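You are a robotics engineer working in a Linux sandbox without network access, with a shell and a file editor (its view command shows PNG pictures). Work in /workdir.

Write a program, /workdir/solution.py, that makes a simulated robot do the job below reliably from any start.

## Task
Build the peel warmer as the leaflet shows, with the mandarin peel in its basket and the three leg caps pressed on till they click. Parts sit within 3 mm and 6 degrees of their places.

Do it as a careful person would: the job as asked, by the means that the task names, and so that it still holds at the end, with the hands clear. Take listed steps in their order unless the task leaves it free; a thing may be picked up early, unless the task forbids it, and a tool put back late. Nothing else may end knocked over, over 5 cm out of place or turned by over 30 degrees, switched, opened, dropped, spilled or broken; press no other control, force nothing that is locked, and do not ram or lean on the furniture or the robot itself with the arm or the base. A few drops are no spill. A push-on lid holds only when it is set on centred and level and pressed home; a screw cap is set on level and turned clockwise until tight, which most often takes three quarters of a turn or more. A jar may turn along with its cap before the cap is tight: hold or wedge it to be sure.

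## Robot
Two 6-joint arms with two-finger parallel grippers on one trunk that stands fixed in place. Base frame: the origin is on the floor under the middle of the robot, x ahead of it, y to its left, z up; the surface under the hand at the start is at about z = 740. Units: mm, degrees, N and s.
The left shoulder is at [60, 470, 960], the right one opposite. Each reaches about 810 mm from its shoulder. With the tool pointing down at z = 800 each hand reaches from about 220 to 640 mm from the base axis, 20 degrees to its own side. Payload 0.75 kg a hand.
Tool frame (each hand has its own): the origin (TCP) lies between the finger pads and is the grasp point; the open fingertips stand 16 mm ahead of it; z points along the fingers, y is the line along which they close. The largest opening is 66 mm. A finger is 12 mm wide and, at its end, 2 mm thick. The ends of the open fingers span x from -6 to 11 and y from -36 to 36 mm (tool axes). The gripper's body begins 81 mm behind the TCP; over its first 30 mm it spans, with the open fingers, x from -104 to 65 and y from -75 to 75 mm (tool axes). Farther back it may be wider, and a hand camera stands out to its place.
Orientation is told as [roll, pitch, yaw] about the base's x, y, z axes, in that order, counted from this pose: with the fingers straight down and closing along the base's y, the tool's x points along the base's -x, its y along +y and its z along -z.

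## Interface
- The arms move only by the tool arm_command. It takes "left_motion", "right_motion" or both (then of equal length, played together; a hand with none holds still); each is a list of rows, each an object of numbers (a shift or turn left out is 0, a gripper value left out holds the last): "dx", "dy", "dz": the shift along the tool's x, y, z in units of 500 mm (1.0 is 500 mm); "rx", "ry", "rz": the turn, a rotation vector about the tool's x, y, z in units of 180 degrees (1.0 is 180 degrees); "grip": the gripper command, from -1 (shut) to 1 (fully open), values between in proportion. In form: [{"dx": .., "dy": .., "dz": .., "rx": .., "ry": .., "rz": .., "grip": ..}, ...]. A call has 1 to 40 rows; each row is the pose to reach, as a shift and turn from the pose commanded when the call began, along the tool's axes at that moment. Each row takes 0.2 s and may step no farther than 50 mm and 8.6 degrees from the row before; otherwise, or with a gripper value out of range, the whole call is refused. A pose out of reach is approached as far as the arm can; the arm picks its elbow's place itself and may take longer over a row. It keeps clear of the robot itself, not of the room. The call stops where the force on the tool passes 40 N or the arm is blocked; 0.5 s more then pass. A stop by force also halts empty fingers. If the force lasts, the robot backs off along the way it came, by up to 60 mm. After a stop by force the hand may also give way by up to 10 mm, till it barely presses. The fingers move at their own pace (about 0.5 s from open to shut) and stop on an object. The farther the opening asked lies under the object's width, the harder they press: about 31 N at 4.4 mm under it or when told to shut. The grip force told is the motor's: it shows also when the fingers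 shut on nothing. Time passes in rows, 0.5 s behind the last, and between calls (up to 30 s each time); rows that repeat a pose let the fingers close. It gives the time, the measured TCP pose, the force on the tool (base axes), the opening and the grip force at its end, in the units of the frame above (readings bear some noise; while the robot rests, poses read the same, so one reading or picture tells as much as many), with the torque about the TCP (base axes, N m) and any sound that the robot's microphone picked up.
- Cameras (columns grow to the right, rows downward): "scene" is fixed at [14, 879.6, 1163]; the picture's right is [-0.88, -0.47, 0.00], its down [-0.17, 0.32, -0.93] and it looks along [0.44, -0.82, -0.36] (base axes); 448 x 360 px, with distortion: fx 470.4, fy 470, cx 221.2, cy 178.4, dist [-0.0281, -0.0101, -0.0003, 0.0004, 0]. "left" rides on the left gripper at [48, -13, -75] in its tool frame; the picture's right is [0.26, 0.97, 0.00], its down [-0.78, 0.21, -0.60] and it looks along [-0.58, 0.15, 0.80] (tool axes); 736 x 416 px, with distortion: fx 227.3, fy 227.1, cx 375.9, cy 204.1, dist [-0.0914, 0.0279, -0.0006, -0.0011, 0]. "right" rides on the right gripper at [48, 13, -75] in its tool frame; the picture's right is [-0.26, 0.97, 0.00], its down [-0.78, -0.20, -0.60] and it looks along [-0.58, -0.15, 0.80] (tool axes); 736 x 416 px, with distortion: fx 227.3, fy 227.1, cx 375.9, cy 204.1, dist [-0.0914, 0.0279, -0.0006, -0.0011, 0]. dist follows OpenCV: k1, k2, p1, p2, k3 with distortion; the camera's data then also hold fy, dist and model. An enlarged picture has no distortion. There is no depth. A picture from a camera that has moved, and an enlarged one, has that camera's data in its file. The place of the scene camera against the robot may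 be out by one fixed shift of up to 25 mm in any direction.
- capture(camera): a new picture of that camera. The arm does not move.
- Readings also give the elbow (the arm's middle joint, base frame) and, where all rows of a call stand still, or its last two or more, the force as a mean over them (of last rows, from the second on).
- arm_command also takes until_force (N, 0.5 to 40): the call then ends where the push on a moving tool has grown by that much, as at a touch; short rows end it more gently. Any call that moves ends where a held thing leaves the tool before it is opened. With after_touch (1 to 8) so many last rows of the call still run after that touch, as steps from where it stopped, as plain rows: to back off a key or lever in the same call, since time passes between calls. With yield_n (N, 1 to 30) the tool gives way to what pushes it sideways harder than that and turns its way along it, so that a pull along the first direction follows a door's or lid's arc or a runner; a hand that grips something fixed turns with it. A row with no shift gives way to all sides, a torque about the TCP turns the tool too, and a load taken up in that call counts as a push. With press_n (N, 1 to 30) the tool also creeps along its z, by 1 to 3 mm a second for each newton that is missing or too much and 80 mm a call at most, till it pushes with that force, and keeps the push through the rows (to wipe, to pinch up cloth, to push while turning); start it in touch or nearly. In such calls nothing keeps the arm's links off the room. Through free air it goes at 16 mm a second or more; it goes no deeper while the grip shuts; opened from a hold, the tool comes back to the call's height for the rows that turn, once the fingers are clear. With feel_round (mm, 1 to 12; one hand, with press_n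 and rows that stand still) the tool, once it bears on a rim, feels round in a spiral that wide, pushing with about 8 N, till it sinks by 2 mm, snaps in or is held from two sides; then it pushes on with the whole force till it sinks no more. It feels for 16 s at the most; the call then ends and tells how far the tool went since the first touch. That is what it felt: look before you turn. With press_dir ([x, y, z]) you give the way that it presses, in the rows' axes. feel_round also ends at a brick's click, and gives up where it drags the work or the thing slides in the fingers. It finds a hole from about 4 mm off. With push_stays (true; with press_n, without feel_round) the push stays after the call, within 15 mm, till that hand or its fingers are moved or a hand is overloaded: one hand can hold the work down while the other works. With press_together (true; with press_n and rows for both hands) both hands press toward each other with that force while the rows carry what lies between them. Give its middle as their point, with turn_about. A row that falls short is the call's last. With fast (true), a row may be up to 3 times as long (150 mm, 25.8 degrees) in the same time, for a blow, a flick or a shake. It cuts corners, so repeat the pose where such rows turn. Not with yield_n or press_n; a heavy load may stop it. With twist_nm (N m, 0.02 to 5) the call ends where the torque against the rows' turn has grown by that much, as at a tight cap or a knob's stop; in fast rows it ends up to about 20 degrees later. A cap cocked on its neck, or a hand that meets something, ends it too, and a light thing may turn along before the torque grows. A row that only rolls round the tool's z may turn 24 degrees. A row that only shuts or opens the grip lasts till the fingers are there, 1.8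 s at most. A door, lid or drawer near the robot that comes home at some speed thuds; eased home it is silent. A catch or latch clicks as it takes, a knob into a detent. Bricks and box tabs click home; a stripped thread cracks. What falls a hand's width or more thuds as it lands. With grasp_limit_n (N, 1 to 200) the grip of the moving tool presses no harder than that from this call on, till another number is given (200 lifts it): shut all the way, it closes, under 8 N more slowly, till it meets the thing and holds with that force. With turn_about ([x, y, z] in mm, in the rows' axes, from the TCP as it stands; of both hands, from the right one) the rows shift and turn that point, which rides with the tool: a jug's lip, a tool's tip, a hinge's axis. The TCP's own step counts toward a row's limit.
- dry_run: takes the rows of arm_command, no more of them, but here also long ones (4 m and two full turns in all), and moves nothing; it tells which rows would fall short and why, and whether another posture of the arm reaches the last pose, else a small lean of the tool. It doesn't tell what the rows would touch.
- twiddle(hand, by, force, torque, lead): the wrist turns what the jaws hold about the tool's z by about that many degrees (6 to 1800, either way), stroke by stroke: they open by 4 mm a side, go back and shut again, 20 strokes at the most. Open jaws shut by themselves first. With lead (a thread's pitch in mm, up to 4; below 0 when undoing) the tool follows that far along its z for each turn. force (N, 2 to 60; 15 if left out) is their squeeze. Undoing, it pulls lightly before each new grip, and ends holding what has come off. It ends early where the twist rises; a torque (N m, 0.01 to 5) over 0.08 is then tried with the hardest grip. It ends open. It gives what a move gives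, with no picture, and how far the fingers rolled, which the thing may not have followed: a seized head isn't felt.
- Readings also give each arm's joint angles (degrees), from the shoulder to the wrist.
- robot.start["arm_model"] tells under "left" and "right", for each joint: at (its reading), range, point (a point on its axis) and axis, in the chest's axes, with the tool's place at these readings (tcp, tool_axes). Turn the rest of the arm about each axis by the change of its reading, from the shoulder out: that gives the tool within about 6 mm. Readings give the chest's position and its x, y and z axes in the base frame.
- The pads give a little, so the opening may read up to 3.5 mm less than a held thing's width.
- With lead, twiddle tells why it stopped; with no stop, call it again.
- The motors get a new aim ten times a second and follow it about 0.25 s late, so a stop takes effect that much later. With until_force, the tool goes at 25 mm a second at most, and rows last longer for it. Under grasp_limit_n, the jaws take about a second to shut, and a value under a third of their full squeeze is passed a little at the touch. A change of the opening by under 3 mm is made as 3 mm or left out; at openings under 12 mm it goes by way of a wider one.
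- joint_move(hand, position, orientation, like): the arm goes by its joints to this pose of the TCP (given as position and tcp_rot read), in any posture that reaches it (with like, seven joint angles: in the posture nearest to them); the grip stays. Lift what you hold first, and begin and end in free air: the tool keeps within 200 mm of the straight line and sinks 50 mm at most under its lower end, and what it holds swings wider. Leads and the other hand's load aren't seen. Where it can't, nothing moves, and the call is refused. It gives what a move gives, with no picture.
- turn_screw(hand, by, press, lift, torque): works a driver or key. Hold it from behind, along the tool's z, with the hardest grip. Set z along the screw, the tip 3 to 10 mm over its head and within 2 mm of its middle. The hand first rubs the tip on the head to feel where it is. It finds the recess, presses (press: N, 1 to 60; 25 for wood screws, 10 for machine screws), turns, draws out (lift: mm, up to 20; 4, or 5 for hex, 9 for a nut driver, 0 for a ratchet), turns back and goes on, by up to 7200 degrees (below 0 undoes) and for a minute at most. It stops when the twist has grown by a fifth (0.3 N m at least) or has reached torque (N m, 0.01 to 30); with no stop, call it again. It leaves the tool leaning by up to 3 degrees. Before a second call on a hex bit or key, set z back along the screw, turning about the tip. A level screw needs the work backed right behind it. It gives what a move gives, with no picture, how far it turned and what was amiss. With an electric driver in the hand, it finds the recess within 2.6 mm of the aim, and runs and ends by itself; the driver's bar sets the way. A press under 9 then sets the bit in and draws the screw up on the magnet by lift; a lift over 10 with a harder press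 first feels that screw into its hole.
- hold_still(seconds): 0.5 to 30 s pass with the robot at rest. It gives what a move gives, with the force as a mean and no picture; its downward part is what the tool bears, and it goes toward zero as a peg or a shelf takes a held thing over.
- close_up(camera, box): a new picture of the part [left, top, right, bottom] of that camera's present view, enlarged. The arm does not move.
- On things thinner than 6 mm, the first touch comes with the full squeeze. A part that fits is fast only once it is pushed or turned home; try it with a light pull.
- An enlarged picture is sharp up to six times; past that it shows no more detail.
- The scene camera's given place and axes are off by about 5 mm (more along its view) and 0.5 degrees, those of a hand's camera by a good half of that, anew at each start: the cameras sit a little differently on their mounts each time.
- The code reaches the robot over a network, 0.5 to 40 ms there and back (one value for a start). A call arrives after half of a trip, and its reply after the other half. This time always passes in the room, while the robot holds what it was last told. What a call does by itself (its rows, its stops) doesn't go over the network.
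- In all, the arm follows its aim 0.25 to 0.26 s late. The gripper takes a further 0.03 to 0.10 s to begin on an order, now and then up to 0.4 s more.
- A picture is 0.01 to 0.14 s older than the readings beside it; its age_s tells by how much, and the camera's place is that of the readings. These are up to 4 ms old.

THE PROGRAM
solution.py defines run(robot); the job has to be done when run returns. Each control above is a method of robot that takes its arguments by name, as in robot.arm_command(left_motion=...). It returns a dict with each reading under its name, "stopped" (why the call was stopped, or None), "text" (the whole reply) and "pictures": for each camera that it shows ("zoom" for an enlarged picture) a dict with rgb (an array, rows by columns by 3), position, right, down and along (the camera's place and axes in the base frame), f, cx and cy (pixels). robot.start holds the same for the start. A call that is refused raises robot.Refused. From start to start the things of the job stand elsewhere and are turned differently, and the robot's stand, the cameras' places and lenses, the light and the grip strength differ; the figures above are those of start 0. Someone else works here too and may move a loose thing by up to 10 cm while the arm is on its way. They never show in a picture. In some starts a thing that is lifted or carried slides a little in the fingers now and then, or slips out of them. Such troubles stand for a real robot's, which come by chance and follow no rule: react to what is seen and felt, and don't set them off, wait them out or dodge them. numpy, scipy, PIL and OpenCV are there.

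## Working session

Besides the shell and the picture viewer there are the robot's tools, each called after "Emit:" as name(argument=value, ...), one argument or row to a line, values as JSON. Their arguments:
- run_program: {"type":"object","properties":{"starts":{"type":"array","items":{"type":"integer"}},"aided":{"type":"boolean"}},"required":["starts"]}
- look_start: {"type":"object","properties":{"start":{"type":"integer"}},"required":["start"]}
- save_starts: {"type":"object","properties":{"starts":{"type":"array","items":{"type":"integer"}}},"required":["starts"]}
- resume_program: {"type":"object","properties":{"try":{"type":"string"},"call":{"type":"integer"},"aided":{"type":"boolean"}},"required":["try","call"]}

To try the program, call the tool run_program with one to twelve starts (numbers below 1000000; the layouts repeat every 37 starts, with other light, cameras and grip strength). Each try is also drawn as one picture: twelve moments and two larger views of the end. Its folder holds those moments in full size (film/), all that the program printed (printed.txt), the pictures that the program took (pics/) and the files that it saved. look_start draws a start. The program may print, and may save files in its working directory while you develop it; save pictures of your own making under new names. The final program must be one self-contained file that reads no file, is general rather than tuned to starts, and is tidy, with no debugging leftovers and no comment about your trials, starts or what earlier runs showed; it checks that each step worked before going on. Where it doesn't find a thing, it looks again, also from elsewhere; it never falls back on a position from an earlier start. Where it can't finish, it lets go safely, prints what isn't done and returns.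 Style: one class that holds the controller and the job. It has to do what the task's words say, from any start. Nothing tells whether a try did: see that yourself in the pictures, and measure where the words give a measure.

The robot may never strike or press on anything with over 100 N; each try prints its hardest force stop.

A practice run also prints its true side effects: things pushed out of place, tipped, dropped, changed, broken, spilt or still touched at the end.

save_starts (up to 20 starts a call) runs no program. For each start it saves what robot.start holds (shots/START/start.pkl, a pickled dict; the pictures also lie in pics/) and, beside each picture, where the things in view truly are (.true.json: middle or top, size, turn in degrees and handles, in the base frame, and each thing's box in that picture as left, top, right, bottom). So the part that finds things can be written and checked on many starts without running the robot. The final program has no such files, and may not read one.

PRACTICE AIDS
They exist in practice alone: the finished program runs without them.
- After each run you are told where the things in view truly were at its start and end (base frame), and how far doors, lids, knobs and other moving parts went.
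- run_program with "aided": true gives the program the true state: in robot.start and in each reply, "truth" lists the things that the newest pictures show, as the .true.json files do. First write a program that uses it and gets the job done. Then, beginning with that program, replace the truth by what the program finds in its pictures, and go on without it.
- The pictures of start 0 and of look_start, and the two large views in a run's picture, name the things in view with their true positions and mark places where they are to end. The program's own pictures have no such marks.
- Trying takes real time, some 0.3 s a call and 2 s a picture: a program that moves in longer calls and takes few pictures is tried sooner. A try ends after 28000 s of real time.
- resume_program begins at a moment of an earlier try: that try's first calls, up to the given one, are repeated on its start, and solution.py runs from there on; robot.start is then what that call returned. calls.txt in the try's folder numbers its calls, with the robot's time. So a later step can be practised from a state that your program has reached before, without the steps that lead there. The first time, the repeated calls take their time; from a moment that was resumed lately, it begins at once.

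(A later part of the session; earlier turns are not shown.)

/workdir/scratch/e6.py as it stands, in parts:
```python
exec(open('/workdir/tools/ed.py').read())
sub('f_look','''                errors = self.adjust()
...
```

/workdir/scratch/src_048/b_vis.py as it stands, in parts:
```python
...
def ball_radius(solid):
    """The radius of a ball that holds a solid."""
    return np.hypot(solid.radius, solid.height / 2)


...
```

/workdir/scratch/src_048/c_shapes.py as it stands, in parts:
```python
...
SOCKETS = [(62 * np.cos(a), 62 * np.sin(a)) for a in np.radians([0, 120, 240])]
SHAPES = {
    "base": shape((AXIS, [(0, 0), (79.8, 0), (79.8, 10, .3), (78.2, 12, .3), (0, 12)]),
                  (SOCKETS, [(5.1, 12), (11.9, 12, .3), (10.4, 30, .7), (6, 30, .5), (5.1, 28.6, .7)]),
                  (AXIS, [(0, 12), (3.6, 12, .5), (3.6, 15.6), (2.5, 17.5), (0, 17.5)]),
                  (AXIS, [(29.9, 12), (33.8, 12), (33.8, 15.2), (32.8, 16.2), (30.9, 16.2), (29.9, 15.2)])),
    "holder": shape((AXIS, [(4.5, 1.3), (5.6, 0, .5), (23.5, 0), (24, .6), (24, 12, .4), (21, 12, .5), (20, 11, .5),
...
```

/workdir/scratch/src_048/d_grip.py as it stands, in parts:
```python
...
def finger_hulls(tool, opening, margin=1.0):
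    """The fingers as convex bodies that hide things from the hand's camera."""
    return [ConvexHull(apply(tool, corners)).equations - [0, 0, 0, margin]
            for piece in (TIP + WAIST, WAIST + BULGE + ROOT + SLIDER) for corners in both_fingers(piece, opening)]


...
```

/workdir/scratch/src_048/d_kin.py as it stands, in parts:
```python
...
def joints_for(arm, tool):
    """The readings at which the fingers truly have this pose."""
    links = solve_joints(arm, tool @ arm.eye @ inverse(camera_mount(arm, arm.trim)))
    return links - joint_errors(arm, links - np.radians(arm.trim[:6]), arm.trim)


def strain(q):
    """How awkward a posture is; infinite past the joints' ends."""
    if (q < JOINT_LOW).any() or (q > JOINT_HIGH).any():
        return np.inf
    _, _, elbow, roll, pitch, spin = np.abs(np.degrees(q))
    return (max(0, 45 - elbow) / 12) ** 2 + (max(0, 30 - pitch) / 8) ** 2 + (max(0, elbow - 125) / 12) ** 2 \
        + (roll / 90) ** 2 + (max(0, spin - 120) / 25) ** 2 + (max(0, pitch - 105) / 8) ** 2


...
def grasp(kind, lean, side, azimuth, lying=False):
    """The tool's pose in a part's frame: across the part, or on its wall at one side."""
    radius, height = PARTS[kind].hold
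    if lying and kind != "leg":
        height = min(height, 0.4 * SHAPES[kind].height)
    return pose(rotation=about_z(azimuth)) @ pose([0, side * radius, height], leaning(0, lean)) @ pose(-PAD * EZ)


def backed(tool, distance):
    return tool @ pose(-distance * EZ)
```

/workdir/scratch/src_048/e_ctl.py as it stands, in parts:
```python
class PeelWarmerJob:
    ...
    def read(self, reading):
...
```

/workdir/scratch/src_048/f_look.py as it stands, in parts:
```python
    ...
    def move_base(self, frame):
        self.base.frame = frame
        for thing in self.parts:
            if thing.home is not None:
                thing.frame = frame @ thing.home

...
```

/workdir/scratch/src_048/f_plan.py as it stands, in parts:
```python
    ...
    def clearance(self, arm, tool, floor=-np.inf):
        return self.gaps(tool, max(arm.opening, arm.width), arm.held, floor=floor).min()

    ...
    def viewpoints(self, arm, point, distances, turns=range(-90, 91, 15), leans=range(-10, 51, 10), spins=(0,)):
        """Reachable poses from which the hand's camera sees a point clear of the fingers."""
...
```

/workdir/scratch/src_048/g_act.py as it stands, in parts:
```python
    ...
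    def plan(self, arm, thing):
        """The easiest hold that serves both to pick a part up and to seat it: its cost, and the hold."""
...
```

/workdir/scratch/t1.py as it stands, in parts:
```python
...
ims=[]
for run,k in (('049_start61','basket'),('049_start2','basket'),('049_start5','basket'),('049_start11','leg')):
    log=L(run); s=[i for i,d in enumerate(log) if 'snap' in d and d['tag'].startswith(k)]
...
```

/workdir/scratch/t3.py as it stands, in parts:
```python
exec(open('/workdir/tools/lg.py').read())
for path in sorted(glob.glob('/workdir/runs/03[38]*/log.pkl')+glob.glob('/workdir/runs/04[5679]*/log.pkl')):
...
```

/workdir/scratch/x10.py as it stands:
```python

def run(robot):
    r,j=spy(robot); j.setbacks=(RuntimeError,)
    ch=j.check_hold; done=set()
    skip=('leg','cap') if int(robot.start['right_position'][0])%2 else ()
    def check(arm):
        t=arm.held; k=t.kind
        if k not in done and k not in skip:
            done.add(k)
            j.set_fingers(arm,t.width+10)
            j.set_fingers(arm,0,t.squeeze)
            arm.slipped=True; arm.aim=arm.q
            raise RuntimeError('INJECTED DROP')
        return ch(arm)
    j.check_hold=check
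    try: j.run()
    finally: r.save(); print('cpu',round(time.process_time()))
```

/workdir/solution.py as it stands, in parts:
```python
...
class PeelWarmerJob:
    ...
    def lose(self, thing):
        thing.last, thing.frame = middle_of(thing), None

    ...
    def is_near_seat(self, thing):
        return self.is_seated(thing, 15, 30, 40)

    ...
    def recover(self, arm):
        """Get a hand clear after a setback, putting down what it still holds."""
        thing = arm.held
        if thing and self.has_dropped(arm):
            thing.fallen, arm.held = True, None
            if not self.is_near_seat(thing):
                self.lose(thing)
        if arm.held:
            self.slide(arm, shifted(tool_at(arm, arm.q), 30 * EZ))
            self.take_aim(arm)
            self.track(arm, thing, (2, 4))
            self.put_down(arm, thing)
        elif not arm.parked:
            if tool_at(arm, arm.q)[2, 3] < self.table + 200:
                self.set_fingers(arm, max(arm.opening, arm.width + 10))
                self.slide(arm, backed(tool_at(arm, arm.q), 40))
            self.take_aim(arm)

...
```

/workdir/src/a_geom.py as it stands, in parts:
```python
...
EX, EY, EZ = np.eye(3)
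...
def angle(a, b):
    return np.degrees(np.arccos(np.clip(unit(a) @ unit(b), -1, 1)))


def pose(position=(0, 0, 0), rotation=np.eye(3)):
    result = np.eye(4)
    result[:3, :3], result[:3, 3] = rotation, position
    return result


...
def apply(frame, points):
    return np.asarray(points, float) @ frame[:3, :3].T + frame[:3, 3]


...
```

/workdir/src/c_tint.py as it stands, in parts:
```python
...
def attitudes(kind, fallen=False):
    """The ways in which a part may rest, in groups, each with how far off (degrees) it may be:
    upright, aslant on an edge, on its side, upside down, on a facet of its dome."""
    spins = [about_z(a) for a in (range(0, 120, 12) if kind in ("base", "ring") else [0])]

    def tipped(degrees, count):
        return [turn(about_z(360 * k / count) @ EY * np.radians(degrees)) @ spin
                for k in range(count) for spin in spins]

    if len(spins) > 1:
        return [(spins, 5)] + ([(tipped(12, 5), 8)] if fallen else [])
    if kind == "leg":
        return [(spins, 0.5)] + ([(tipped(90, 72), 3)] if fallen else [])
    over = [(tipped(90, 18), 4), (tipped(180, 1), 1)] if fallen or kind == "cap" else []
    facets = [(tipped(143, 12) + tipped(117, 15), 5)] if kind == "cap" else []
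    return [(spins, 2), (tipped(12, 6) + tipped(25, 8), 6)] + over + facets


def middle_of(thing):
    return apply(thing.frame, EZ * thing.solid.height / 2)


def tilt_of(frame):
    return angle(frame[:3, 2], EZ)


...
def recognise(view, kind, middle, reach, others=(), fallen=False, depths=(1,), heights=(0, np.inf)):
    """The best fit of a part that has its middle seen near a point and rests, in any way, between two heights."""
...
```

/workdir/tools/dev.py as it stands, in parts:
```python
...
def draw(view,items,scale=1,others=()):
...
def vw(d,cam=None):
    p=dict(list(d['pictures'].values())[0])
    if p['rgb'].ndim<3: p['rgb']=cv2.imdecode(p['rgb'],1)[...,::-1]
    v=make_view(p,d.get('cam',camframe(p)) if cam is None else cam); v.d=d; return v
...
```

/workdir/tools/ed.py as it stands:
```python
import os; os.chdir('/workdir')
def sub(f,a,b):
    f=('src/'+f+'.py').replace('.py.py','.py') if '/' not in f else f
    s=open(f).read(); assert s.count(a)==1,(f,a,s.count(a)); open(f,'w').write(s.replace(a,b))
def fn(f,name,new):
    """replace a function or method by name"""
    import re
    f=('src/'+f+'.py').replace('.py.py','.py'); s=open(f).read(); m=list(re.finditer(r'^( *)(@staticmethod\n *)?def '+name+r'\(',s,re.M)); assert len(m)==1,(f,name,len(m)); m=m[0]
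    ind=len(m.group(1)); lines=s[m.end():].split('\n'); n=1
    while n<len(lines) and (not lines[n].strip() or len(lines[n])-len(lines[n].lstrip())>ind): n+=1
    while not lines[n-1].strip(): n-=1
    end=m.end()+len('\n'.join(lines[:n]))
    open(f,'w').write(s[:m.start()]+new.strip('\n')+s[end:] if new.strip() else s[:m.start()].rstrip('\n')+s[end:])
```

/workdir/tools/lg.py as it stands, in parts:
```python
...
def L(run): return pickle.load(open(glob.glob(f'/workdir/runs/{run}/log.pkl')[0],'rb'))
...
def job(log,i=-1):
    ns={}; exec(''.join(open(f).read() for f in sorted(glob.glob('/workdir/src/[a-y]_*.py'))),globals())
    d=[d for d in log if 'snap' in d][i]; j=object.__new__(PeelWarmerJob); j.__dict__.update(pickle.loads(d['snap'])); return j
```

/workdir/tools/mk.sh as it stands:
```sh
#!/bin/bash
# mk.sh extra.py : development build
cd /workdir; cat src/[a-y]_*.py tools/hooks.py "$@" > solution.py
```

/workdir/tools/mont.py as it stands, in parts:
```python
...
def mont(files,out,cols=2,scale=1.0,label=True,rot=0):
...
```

```bash
cd /workdir && cat > scratch/feas.py <<'E'
exec(open('/workdir/tools/lg.py').read())
log=L('049_start61'); j=job(log,0)
keep=[t for t in j.parts]
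for kind,hand in (('cap','right'),('peel','right'),('lid','right'),('chimney','left'),('holder','left')):
    arm=j.arms[hand]; sg=np.sign(arm.shoulder[1]); arm.held=None
    for t in j.parts[1:]: t.frame=None; t.home=None
    t=[t for t in j.parts if t.kind==kind][0]; t.tried=[]; j.stands=[]
    if kind=='cap': t.place=SOCKETS[0]
    for o in j.parts:
        if o is t: break
        if o.kind in('leg','cap'): o.place=SOCKETS[[p for p in j.parts if p.kind==o.kind].index(o) if 0 else sum(1 for p in j.parts[:[id(x) for x in j.parts].index(id(o))] if p.kind==o.kind)]
        o.home=pose([*o.place,o.seat]) if o is not j.base else o.home
    j.move_base(j.base.frame)
    print(kind)
    for x in (250,290):
        row=[]
        for y in (100,200,280,360,450):
            t.frame=pose([x,y*sg,j.table+8])
            c,h=j.plan(arm,t)
            try:
                opts=[o for o in j.viewpoints(arm,middle_of(t),(220,250,300),leans=range(-30,51,10)) if j.clearance(arm,o.tool)>=28]
            except Exception as e: opts=[]
            if h is None: row.append(f'  none      v{len(opts):3d}'); continue
            sw=max(-306*np.sin(q[1])*abs(np.sin(q[0])) for q in (joints_for(arm,backed(t.frame@h,b)) for b in (0,60)))
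            row.append(f'{c:5.1f} sw{sw:4.0f} v{len(opts):3d}')
        print(' ',x,' | '.join(row))
E
python3 scratch/feas.py > scratch/f0.txt
python3 - <<'E'
exec(open('tools/ed.py').read())
sub('d_kin','''    """How awkward a posture is; infinite past the joints' ends."""''','''    """How awkward a posture is; infinite past the joints' ends. An elbow that swings out behind may meet a wall."""''')
sub('d_kin','''    return (max(0, 45 - elbow) / 12) ** 2''','''    swing = -np.sin(q[1]) * abs(np.sin(q[0]))
    return (max(0, 45 - elbow) / 12) ** 2''')
sub('d_kin','''(max(0, pitch - 105) / 8) ** 2
''','''(max(0, pitch - 105) / 8) ** 2 \\
        + (max(0, swing - 0.22) / 0.025) ** 2
''')
E
python3 scratch/feas.py > scratch/f1.txt; cat scratch/f0.txt scratch/f1.txt
```

```text
cap
  250   7.3 sw-140 v304 |  10.8 sw -90 v314 |  10.6 sw -71 v306 |  10.1 sw  -6 v276 |  10.7 sw -50 v229
  290   8.4 sw-185 v305 |   9.2 sw-136 v319 |  10.1 sw -95 v314 |  10.8 sw -29 v283 |   9.7 sw-103 v239
peel
  250  19.9 sw-139 v303 |  21.3 sw -89 v315 |  22.1 sw -49 v308 |  22.7 sw -10 v276 |  23.2 sw -49 v230
  290  20.4 sw-121 v304 |  21.0 sw -71 v319 |  21.7 sw -32 v314 |  22.3 sw  -5 v284 |  22.2 sw -89 v239
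lid
  250   2.3 sw-135 v320 |   3.2 sw -85 v331 |   3.9 sw -46 v319 |   4.7 sw  -7 v286 |   5.5 sw -45 v242
  290   2.3 sw-117 v315 |   2.9 sw -68 v331 |   3.5 sw -30 v322 |   4.0 sw  -5 v291 |   4.5 sw -83 v243
chimney
  250   1.8 sw-150 v323 |   2.1 sw -94 v334 |   2.6 sw -44 v324 |   3.5 sw -17 v313 |   5.0 sw  -3 v303
  290   1.7 sw-142 v317 |   1.8 sw -77 v332 |   1.8 sw -34 v328 |   2.0 sw -10 v321 |   2.4 sw -12 v303
holder
  250   4.7 sw-165 v297 |   4.9 sw-102 v306 |   6.0 sw -60 v300 |   7.4 sw -27 v293 |   8.1 sw  -6 v277
  290   4.6 sw-163 v304 |   4.7 sw-108 v320 |   5.4 sw -57 v316 |   5.6 sw -26 v306 |   6.3 sw  -1 v293
cap
  250   7.3 sw-140 v303 |  10.8 sw -90 v311 |  10.6 sw -71 v295 |  10.1 sw  -6 v259 |  10.7 sw -50 v212
  290   8.4 sw-185 v305 |   9.2 sw-136 v316 |  10.1 sw -95 v308 |  10.8 sw -29 v276 |   9.7 sw-103 v231
peel
  250  19.9 sw-139 v302 |  21.3 sw -89 v312 |  22.1 sw -49 v296 |  22.7 sw -10 v259 |  23.2 sw -49 v213
  290  20.4 sw-121 v304 |  21.0 sw -71 v316 |  21.7 sw -32 v307 |  22.3 sw  -5 v276 |  22.2 sw -89 v231
lid
  250   2.3 sw-135 v319 |   3.2 sw -85 v327 |   3.9 sw -46 v306 |   4.7 sw  -7 v268 |   5.5 sw -45 v222
  290   2.3 sw-117 v315 |   2.9 sw -68 v328 |   3.5 sw -30 v315 |   4.0 sw  -5 v281 |   4.5 sw -83 v234
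chimney
  250   1.8 sw-150 v322 |   2.1 sw -94 v329 |   2.6 sw -44 v308 |   3.5 sw -17 v290 |   5.0 sw  -3 v277
  290   1.7 sw-142 v317 |   1.8 sw -77 v328 |   1.8 sw -34 v321 |   2.0 sw -10 v308 |   2.4 sw -12 v290
holder
  250   4.7 sw-165 v296 |   4.9 sw-102 v304 |   6.0 sw -60 v291 |   7.4 sw -27 v273 |   8.1 sw  -6 v258
  290   4.6 sw-163 v304 |   4.7 sw-108 v317 |   5.4 sw -57 v310 |   5.6 sw -26 v298 |   6.3 sw  -1 v282
```

```bash
cd /workdir && python3 - <<'E'
exec(open('tools/ed.py').read())
sub('c_tint','''([(tipped(90, 72), 3)] if fallen else [])
    over = [(tipped(90, 18), 4), (tipped(180, 1), 1)] if fallen or kind == "cap" else []''','''([(tipped(90, 72), 3), (tipped(8, 8) + tipped(18, 18), 5)] if fallen else [])
    side = {"basket": tipped(69, 30), "pot": tipped(77, 30)}.get(kind, tipped(90, 18))
    over = [(side, 4), (tipped(180, 1), 1)] if fallen or kind == "cap" else []''')
sub('d_kin','''if lying and kind != "leg":''','''if lying and kind != "leg" and not radius:''')
E
cat > scratch/t5.py <<'E'
exec(open('/workdir/tools/lg.py').read())
ims=[]
for run,k,first,true in (('049_start61','basket',1040,(434,-438,776)),('049_start2','basket',982,(663,-416,776)),('049_start5','basket',948,(543,-244,784)),('049_start11','leg',370,(423,188,816))):
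    log=L(run); n=0
    for i,d in enumerate(log):
        if i>first and 'rec' in d and d['rec'][0]==k:
            m=d['rec'][1]; eye=d['cam'][:3,3]
            if angle(m-eye,true-eye)>8: continue
            v=vw(d); v.fingers=finger_hulls(d['tool'],d['op'])
            others=[Record(kind=a,solid=SHAPES[a],frame=b) for a,b in d['things'] if b is not None and np.linalg.norm(apply(b,EZ*SHAPES[a].height/2)-true)>25]
            size=ball_radius(SHAPES[k]); reach=max(10+.3*size,10+.8*SHAPES[k].radius); t0=time.time()
            f=recognise(v,k,m,reach,others,True,(.94,1,1.06) if reach>30 else (1,),d['table']+np.array((-12,175)))
            print(run,i,'off',(m-true).round(0),None if f is None else ((apply(f.frame,EZ*SHAPES[k].height/2)-true).round(0),round(tilt_of(f.frame)),round(f.found,2),f.count),round(time.time()-t0,1))
            if n<4 and f: ims.append(cv2.resize(draw(v,[(SHAPES[k],f.frame)]),(490,277)))
            n+=1
            if n>=8: break
mont(ims,'/workdir/scratch/o.png',4)
E
python3 scratch/t5.py
```

```text
049_start61 1054 off [-18.  30.  -9.] (array([ 3., -3., -2.]), 69, np.float64(0.61), np.float64(268.9)) 1.7
049_start61 1059 off [  2. -18.  -9.] (array([ 13., -15.,  -4.]), 68, np.float64(0.3), np.float64(153.0)) 1.4
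049_start61 1081 off [ -2. -10.  -9.] (array([ 8., -9., -2.]), 69, np.float64(0.41), np.float64(169.0)) 1.4
049_start61 1127 off [ -2. -42.  -9.] (array([ 3., -3., -1.]), 69, np.float64(0.76), np.float64(157.0)) 1.3
049_start61 1145 off [ -2. -18.  -9.] (array([-2., -1., -4.]), 68, np.float64(0.32), np.float64(142.0)) 1.3
049_start61 1162 off [ -2. -10.  -9.] (array([11., -9., -1.]), 70, np.float64(0.37), np.float64(136.0)) 1.4
049_start61 1234 off [ 22. -42.  -9.] (array([ 11., -10.,  -7.]), 0, np.float64(0.14), np.float64(127.9)) 1.2
049_start61 1238 off [ -2. -18.  -9.] (array([ 7., -9., -4.]), 69, np.float64(0.37), np.float64(134.0)) 1.3
049_start2 994 off [-19.   8.  -8.] (array([-3., -7., -1.]), 69, np.float64(0.66), np.float64(393.5)) 1.5
049_start2 999 off [ 29. -20.  -8.] (array([-3., -8., -1.]), 69, np.float64(0.78), np.float64(157.0)) 1.3
049_start2 1001 off [-39.  -4.  -8.] (array([-2., -8., -2.]), 69, np.float64(0.75), np.float64(140.0)) 1.3
049_start2 1046 off [ 13. -32.  -8.] (array([ -0., -11.,  -7.]), 70, np.float64(0.49), np.float64(156.0)) 1.3
049_start2 1180 off [25.  4. -8.] (array([-3., -7., -1.]), 69, np.float64(0.62), np.float64(337.2)) 1.3
049_start2 1266 off [-19. -20.  -8.] (array([-3., -7., -3.]), 69, np.float64(0.63), np.float64(120.0)) 1.5
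049_start2 1440 off [-19. -40.  -8.] (array([-2., -8., -3.]), 69, np.float64(0.64), np.float64(165.0)) 1.4
049_start2 1457 off [ 13. -28.  -8.] (array([  0., -12.,  -9.]), 71, np.float64(0.43), np.float64(158.0)) 1.3
049_start5 962 off [-15.  36. -14.] (array([ 2., -1., -0.]), 69, np.float64(0.66), np.float64(114.4)) 1.1
049_start5 968 off [ 13.   0. -14.] (array([ 1., -1.,  1.]), 69, np.float64(0.75), np.float64(403.6)) 1.2
049_start5 998 off [  9.  20. -14.] (array([ 2., -1.,  1.]), 69, np.float64(0.73), np.float64(366.3)) 1.2
049_start5 1003 off [ 17.  52. -14.] (array([16.,  3., 13.]), 180, np.float64(0.27), np.float64(71.0)) 1.0
049_start5 1015 off [  5. -20. -14.] (array([ 2., -1.,  1.]), 69, np.float64(0.61), np.float64(209.0)) 1.5
049_start5 1045 off [ 33. -36. -14.] (array([ 13.,  -9., -11.]), 68, np.float64(0.36), np.float64(166.0)) 1.3
049_start5 1046 off [-27.   0. -14.] (array([ 6., -8., -7.]), 70, np.float64(0.43), np.float64(131.0)) 1.3
049_start5 1055 off [  9.  32. -14.] (array([ 1., -1.,  2.]), 69, np.float64(0.73), np.float64(296.6)) 1.7
049_start11 381 off [ 25. -80. -61.] (array([ 17., -70., -64.]), 91, np.float64(0.35), np.float64(70.5)) 0.9
049_start11 382 off [ 29. -88. -61.] (array([ 17., -68., -64.]), 90, np.float64(0.34), np.float64(69.0)) 0.9
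049_start11 383 off [ 29. -76. -61.] (array([ 15., -67., -67.]), 91, np.float64(0.3), np.float64(71.5)) 0.9
049_start11 386 off [-15. -80. -61.] (array([-10., -71., -57.]), 89, np.float64(0.24), np.float64(54.4)) 0.7
049_start11 387 off [ -15. -104.  -61.] (array([-11., -91., -57.]), 89, np.float64(0.21), np.float64(49.6)) 0.7
049_start11 388 off [-15. -68. -61.] (array([-10., -70., -58.]), 91, np.float64(0.28), np.float64(54.2)) 0.7
049_start11 404 off [-15. -68. -10.] (array([-13., -51., -10.]), 90, np.float64(0.22), np.float64(85.19999999999999)) 0.8
049_start11 408 off [ 13. -84. -61.] (array([ 10., -78., -64.]), 91, np.float64(0.43), np.float64(71.7)) 0.9
```

View /workdir/scratch/o.png

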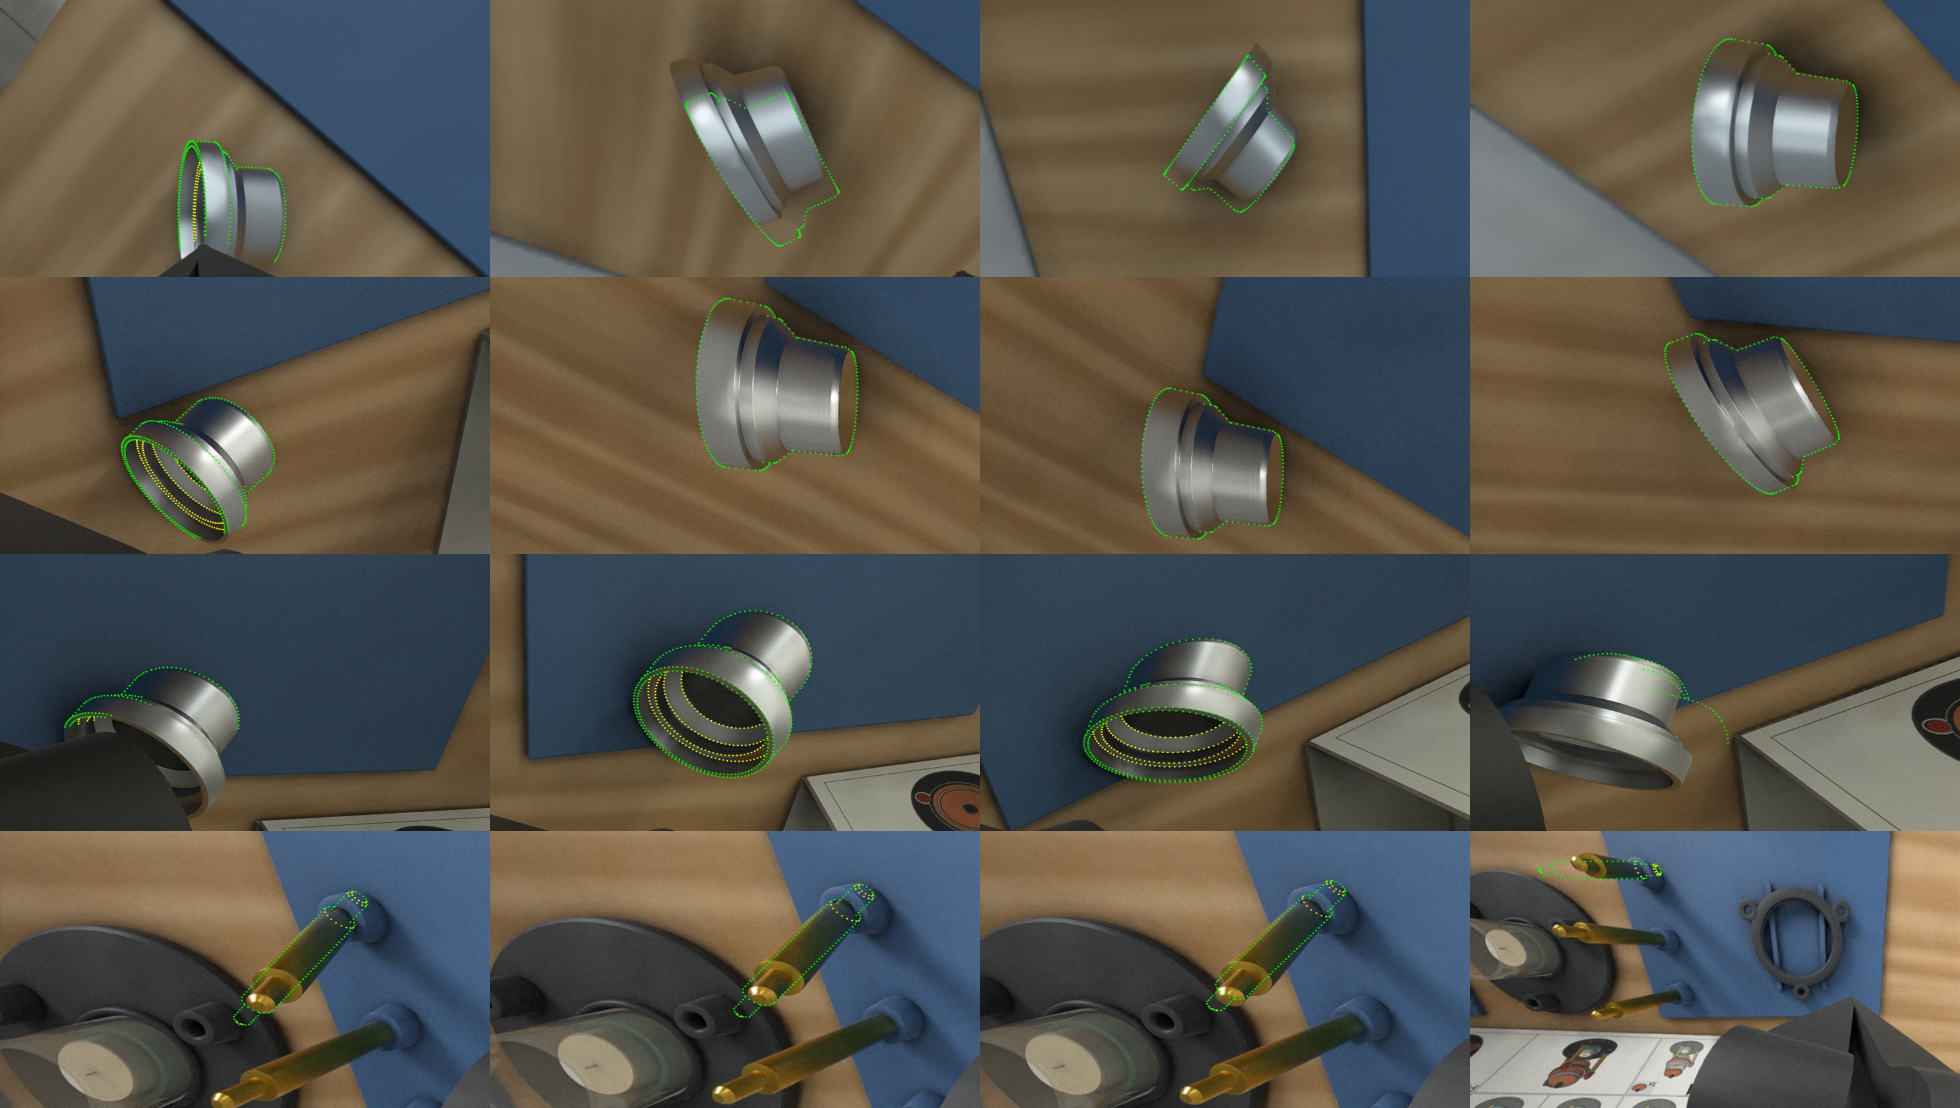

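```bash
cd /workdir && sed -i 's/(.94,1,1.06) if reach>30 else (1,)/(.72,.8,.9,1) if k=="leg" else (.94,1,1.06)/; s/for run,k,first,true in (.*(.049_start11/for run,k,first,true in (('"'"'049_start11/; s/(423,188,816))):/(423,188,816)),):/; s/n>=8/n>=16/; s/n<4/n<16/' scratch/t5.py && python3 scratch/t5.py
```

```text
049_start11 381 off [ 25. -80. -61.] (array([ 17., -69., -63.]), 91, np.float64(0.31), np.float64(71.5)) 3.4
049_start11 382 off [ 29. -88. -61.] (array([ 14., -39., -29.]), 91, np.float64(0.23), np.float64(132.3)) 3.5
049_start11 383 off [ 29. -76. -61.] (array([-6., 14., 20.]), 89, np.float64(0.37), np.float64(94.0)) 3.4
049_start11 386 off [-15. -80. -61.] (array([  2., -11.,   2.]), 18, np.float64(0.35), np.float64(69.4)) 1.8
049_start11 387 off [ -15. -104.  -61.] (array([ -4., -62., -30.]), 91, np.float64(0.28), np.float64(72.6)) 1.7
049_start11 388 off [-15. -68. -61.] (array([ -5., -25., -27.]), 17, np.float64(0.43), np.float64(57.400000000000006)) 1.8
049_start11 404 off [-15. -68. -10.] (array([-12., -44., -11.]), 90, np.float64(0.3), np.float64(85.19999999999999)) 2.3
049_start11 408 off [ 13. -84. -61.] (array([  1., -14.,  -8.]), 20, np.float64(0.55), np.float64(120.9)) 3.4
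049_start11 412 off [ 33.   0. -61.] (array([ 38.,  12., -30.]), 88, np.float64(0.39), np.float64(162.9)) 5.6
049_start11 413 off [ 25.   0. -61.] (array([13.,  3., -1.]), 89, np.float64(0.41), np.float64(171.1)) 5.5
049_start11 414 off [ 33.   8. -33.] (array([11.,  1., -1.]), 17, np.float64(0.68), np.float64(102.0)) 6.5
049_start11 418 off [  17. -104.  -61.] (array([  3., -14.,  -1.]), 20, np.float64(0.41), np.float64(161.7)) 4.6
049_start11 419 off [ 16. -98. -76.] (array([  0., -14.,  -9.]), 20, np.float64(0.59), np.float64(150.2)) 4.2
049_start11 422 off [ 41. -44. -61.] (array([ 57., -23., -16.]), 0, np.float64(0.7), np.float64(36.7)) 3.7
049_start11 423 off [ 21. -36. -61.] (array([13.,  0., 25.]), 17, np.float64(0.28), np.float64(136.4)) 3.3
049_start11 424 off [ 17. -32. -61.] (array([ 9., -9., -3.]), 20, np.float64(0.41), np.float64(125.60000000000001)) 3.3
```

View /workdir/scratch/o.png

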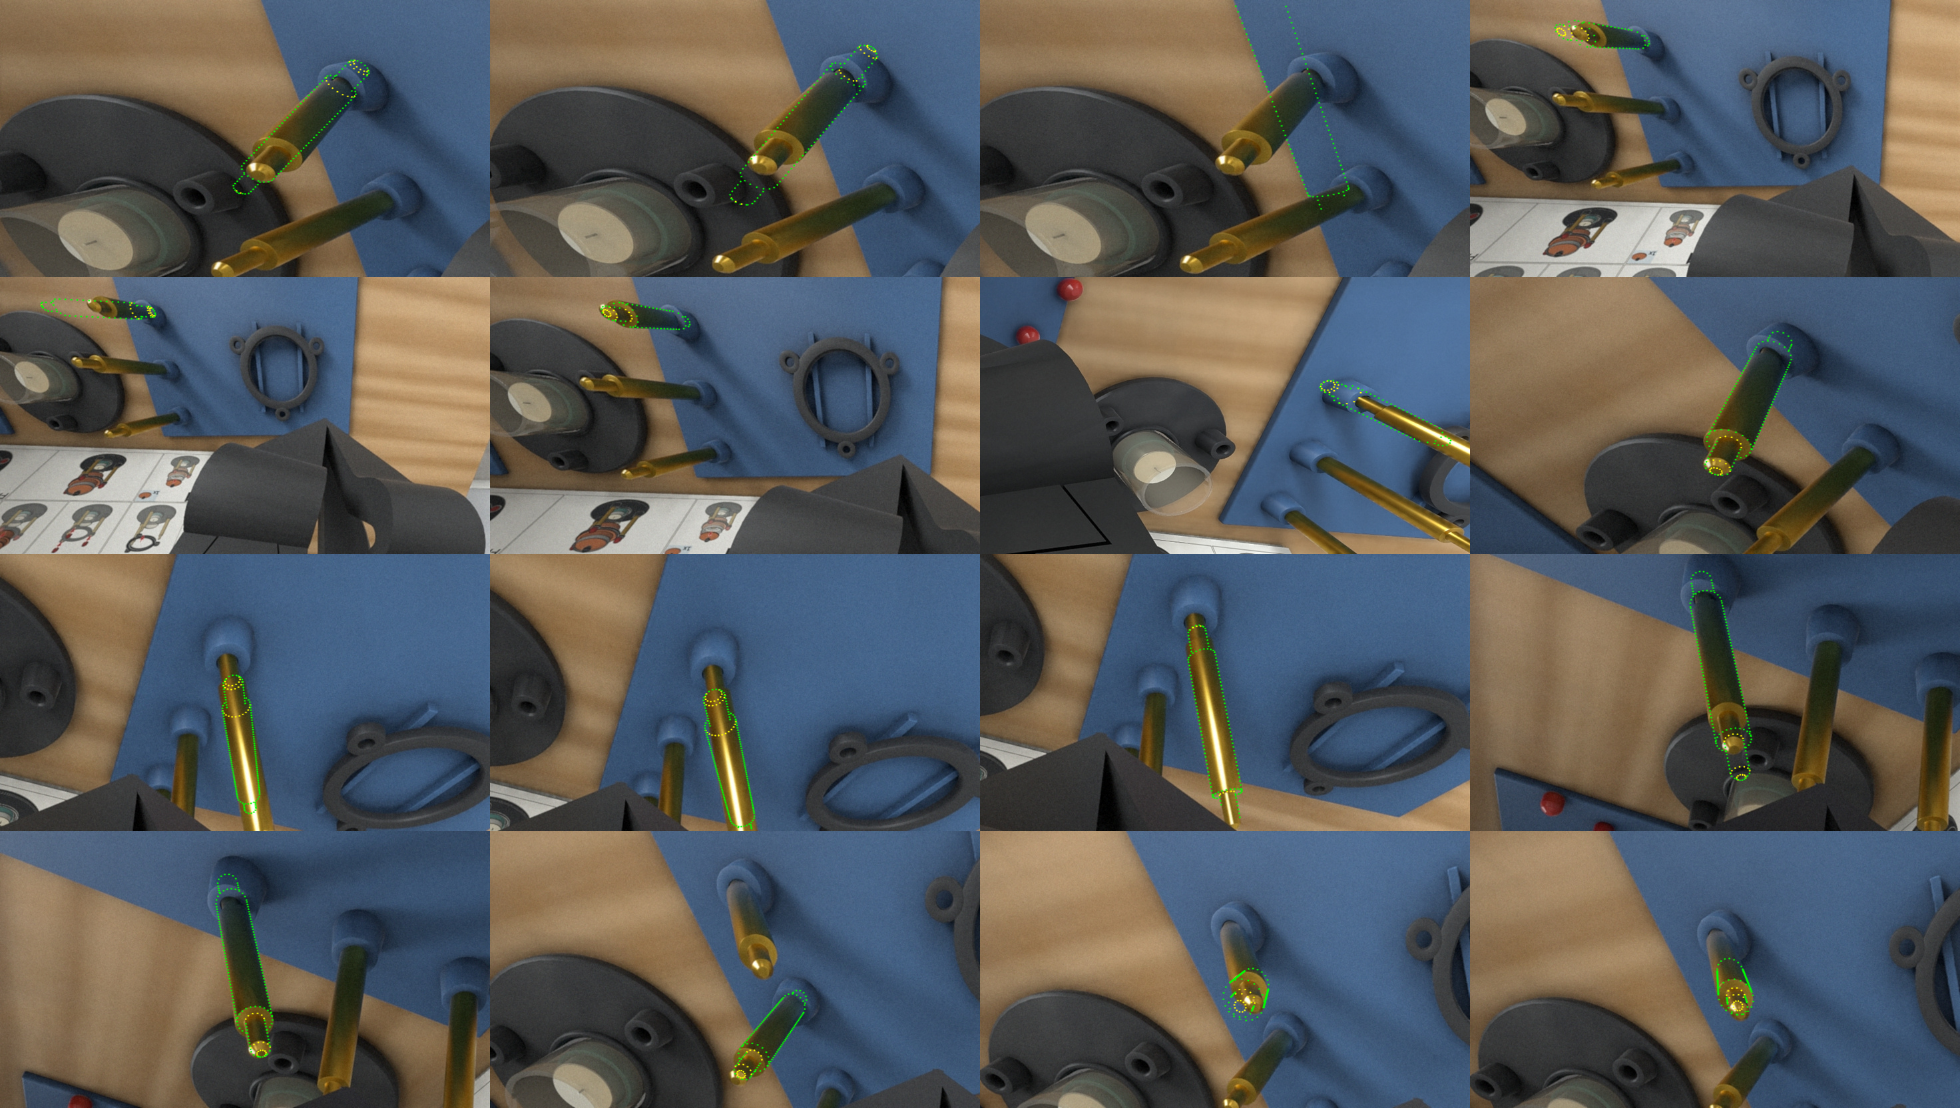

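```bash
cd /workdir && sed -i 's/(.72,.8,.9,1) if k=="leg" else (.94,1,1.06)/(1,)/; s/f=recognise(v,k,m,reach/f=recognise(v,k,np.array([412,170,807.]),reach/' scratch/t5.py && python3 scratch/t5.py | cut -c1-150
```

```text
049_start11 381 off [ 25. -80. -61.] (array([-3., -4., -5.]), 90, np.float64(0.21), np.float64(161.3)) 1.1
049_start11 382 off [ 29. -88. -61.] (array([-5., -5., -7.]), 91, np.float64(0.21), np.float64(156.8)) 1.1
049_start11 383 off [ 29. -76. -61.] (array([-5., -3., -7.]), 90, np.float64(0.21), np.float64(155.3)) 1.1
049_start11 386 off [-15. -80. -61.] (array([  1., -15.,  -4.]), 18, np.float64(0.35), np.float64(69.4)) 0.7
049_start11 387 off [ -15. -104.  -61.] (array([ 1., -6., -3.]), 17, np.float64(0.46), np.float64(63.400000000000006)) 0.7
049_start11 388 off [-15. -68. -61.] (array([ 1., -7., -3.]), 17, np.float64(0.44), np.float64(71.4)) 0.8
049_start11 404 off [-15. -68. -10.] (array([  0., -10.,  -4.]), 18, np.float64(0.71), np.float64(39.0)) 0.8
049_start11 408 off [ 13. -84. -61.] (array([  0., -11.,  -5.]), 20, np.float64(0.49), np.float64(128.9)) 1.1
049_start11 412 off [ 33.   0. -61.] (array([ 2., -4.,  2.]), 21, np.float64(0.7), np.float64(103.5)) 1.7
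049_start11 413 off [ 25.   0. -61.] (array([ 2., -4.,  3.]), 21, np.float64(0.69), np.float64(98.5)) 1.6
049_start11 414 off [ 33.   8. -33.] (array([ 2., -4.,  3.]), 22, np.float64(0.66), np.float64(130.5)) 1.7
049_start11 418 off [  17. -104.  -61.] (array([  1., -14.,  -7.]), 20, np.float64(0.59), np.float64(160.1)) 1.5
049_start11 419 off [ 16. -98. -76.] (array([  1., -14.,  -7.]), 21, np.float64(0.59), np.float64(158.9)) 1.5
049_start11 422 off [ 41. -44. -61.] (array([  2., -23.,   0.]), 90, np.float64(0.48), np.float64(102.0)) 1.1
049_start11 423 off [ 21. -36. -61.] (array([ -9., -26.,  -6.]), 91, np.float64(0.38), np.float64(117.0)) 1.1
049_start11 424 off [ 17. -32. -61.] (array([-15.,  -7., -14.]), 17, np.float64(0.29), np.float64(117.4)) 1.1
```

```bash
cd /workdir && python3 - <<'E'
exec(open('tools/ed.py').read())
sub('g_act','''            if not self.is_near_seat(thing):
                self.lose(thing)''','''            if thing.kind == "leg" and np.linalg.norm((thing.frame - thing.origin)[:3, 3]) < 45:
                thing.frame = thing.origin
            elif not self.is_near_seat(thing):
                self.lose(thing)''')
sub('g_act','''"""Get a hand clear after a setback, putting down what it still holds."""''','''"""Get a hand clear after a setback, putting down what it still holds. A leg that drops over its stand is
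        looked for there first."""''')
E
tools/mk.sh scratch/x10.py; python3 -m py_compile solution.py
```

```text
(no output)
```

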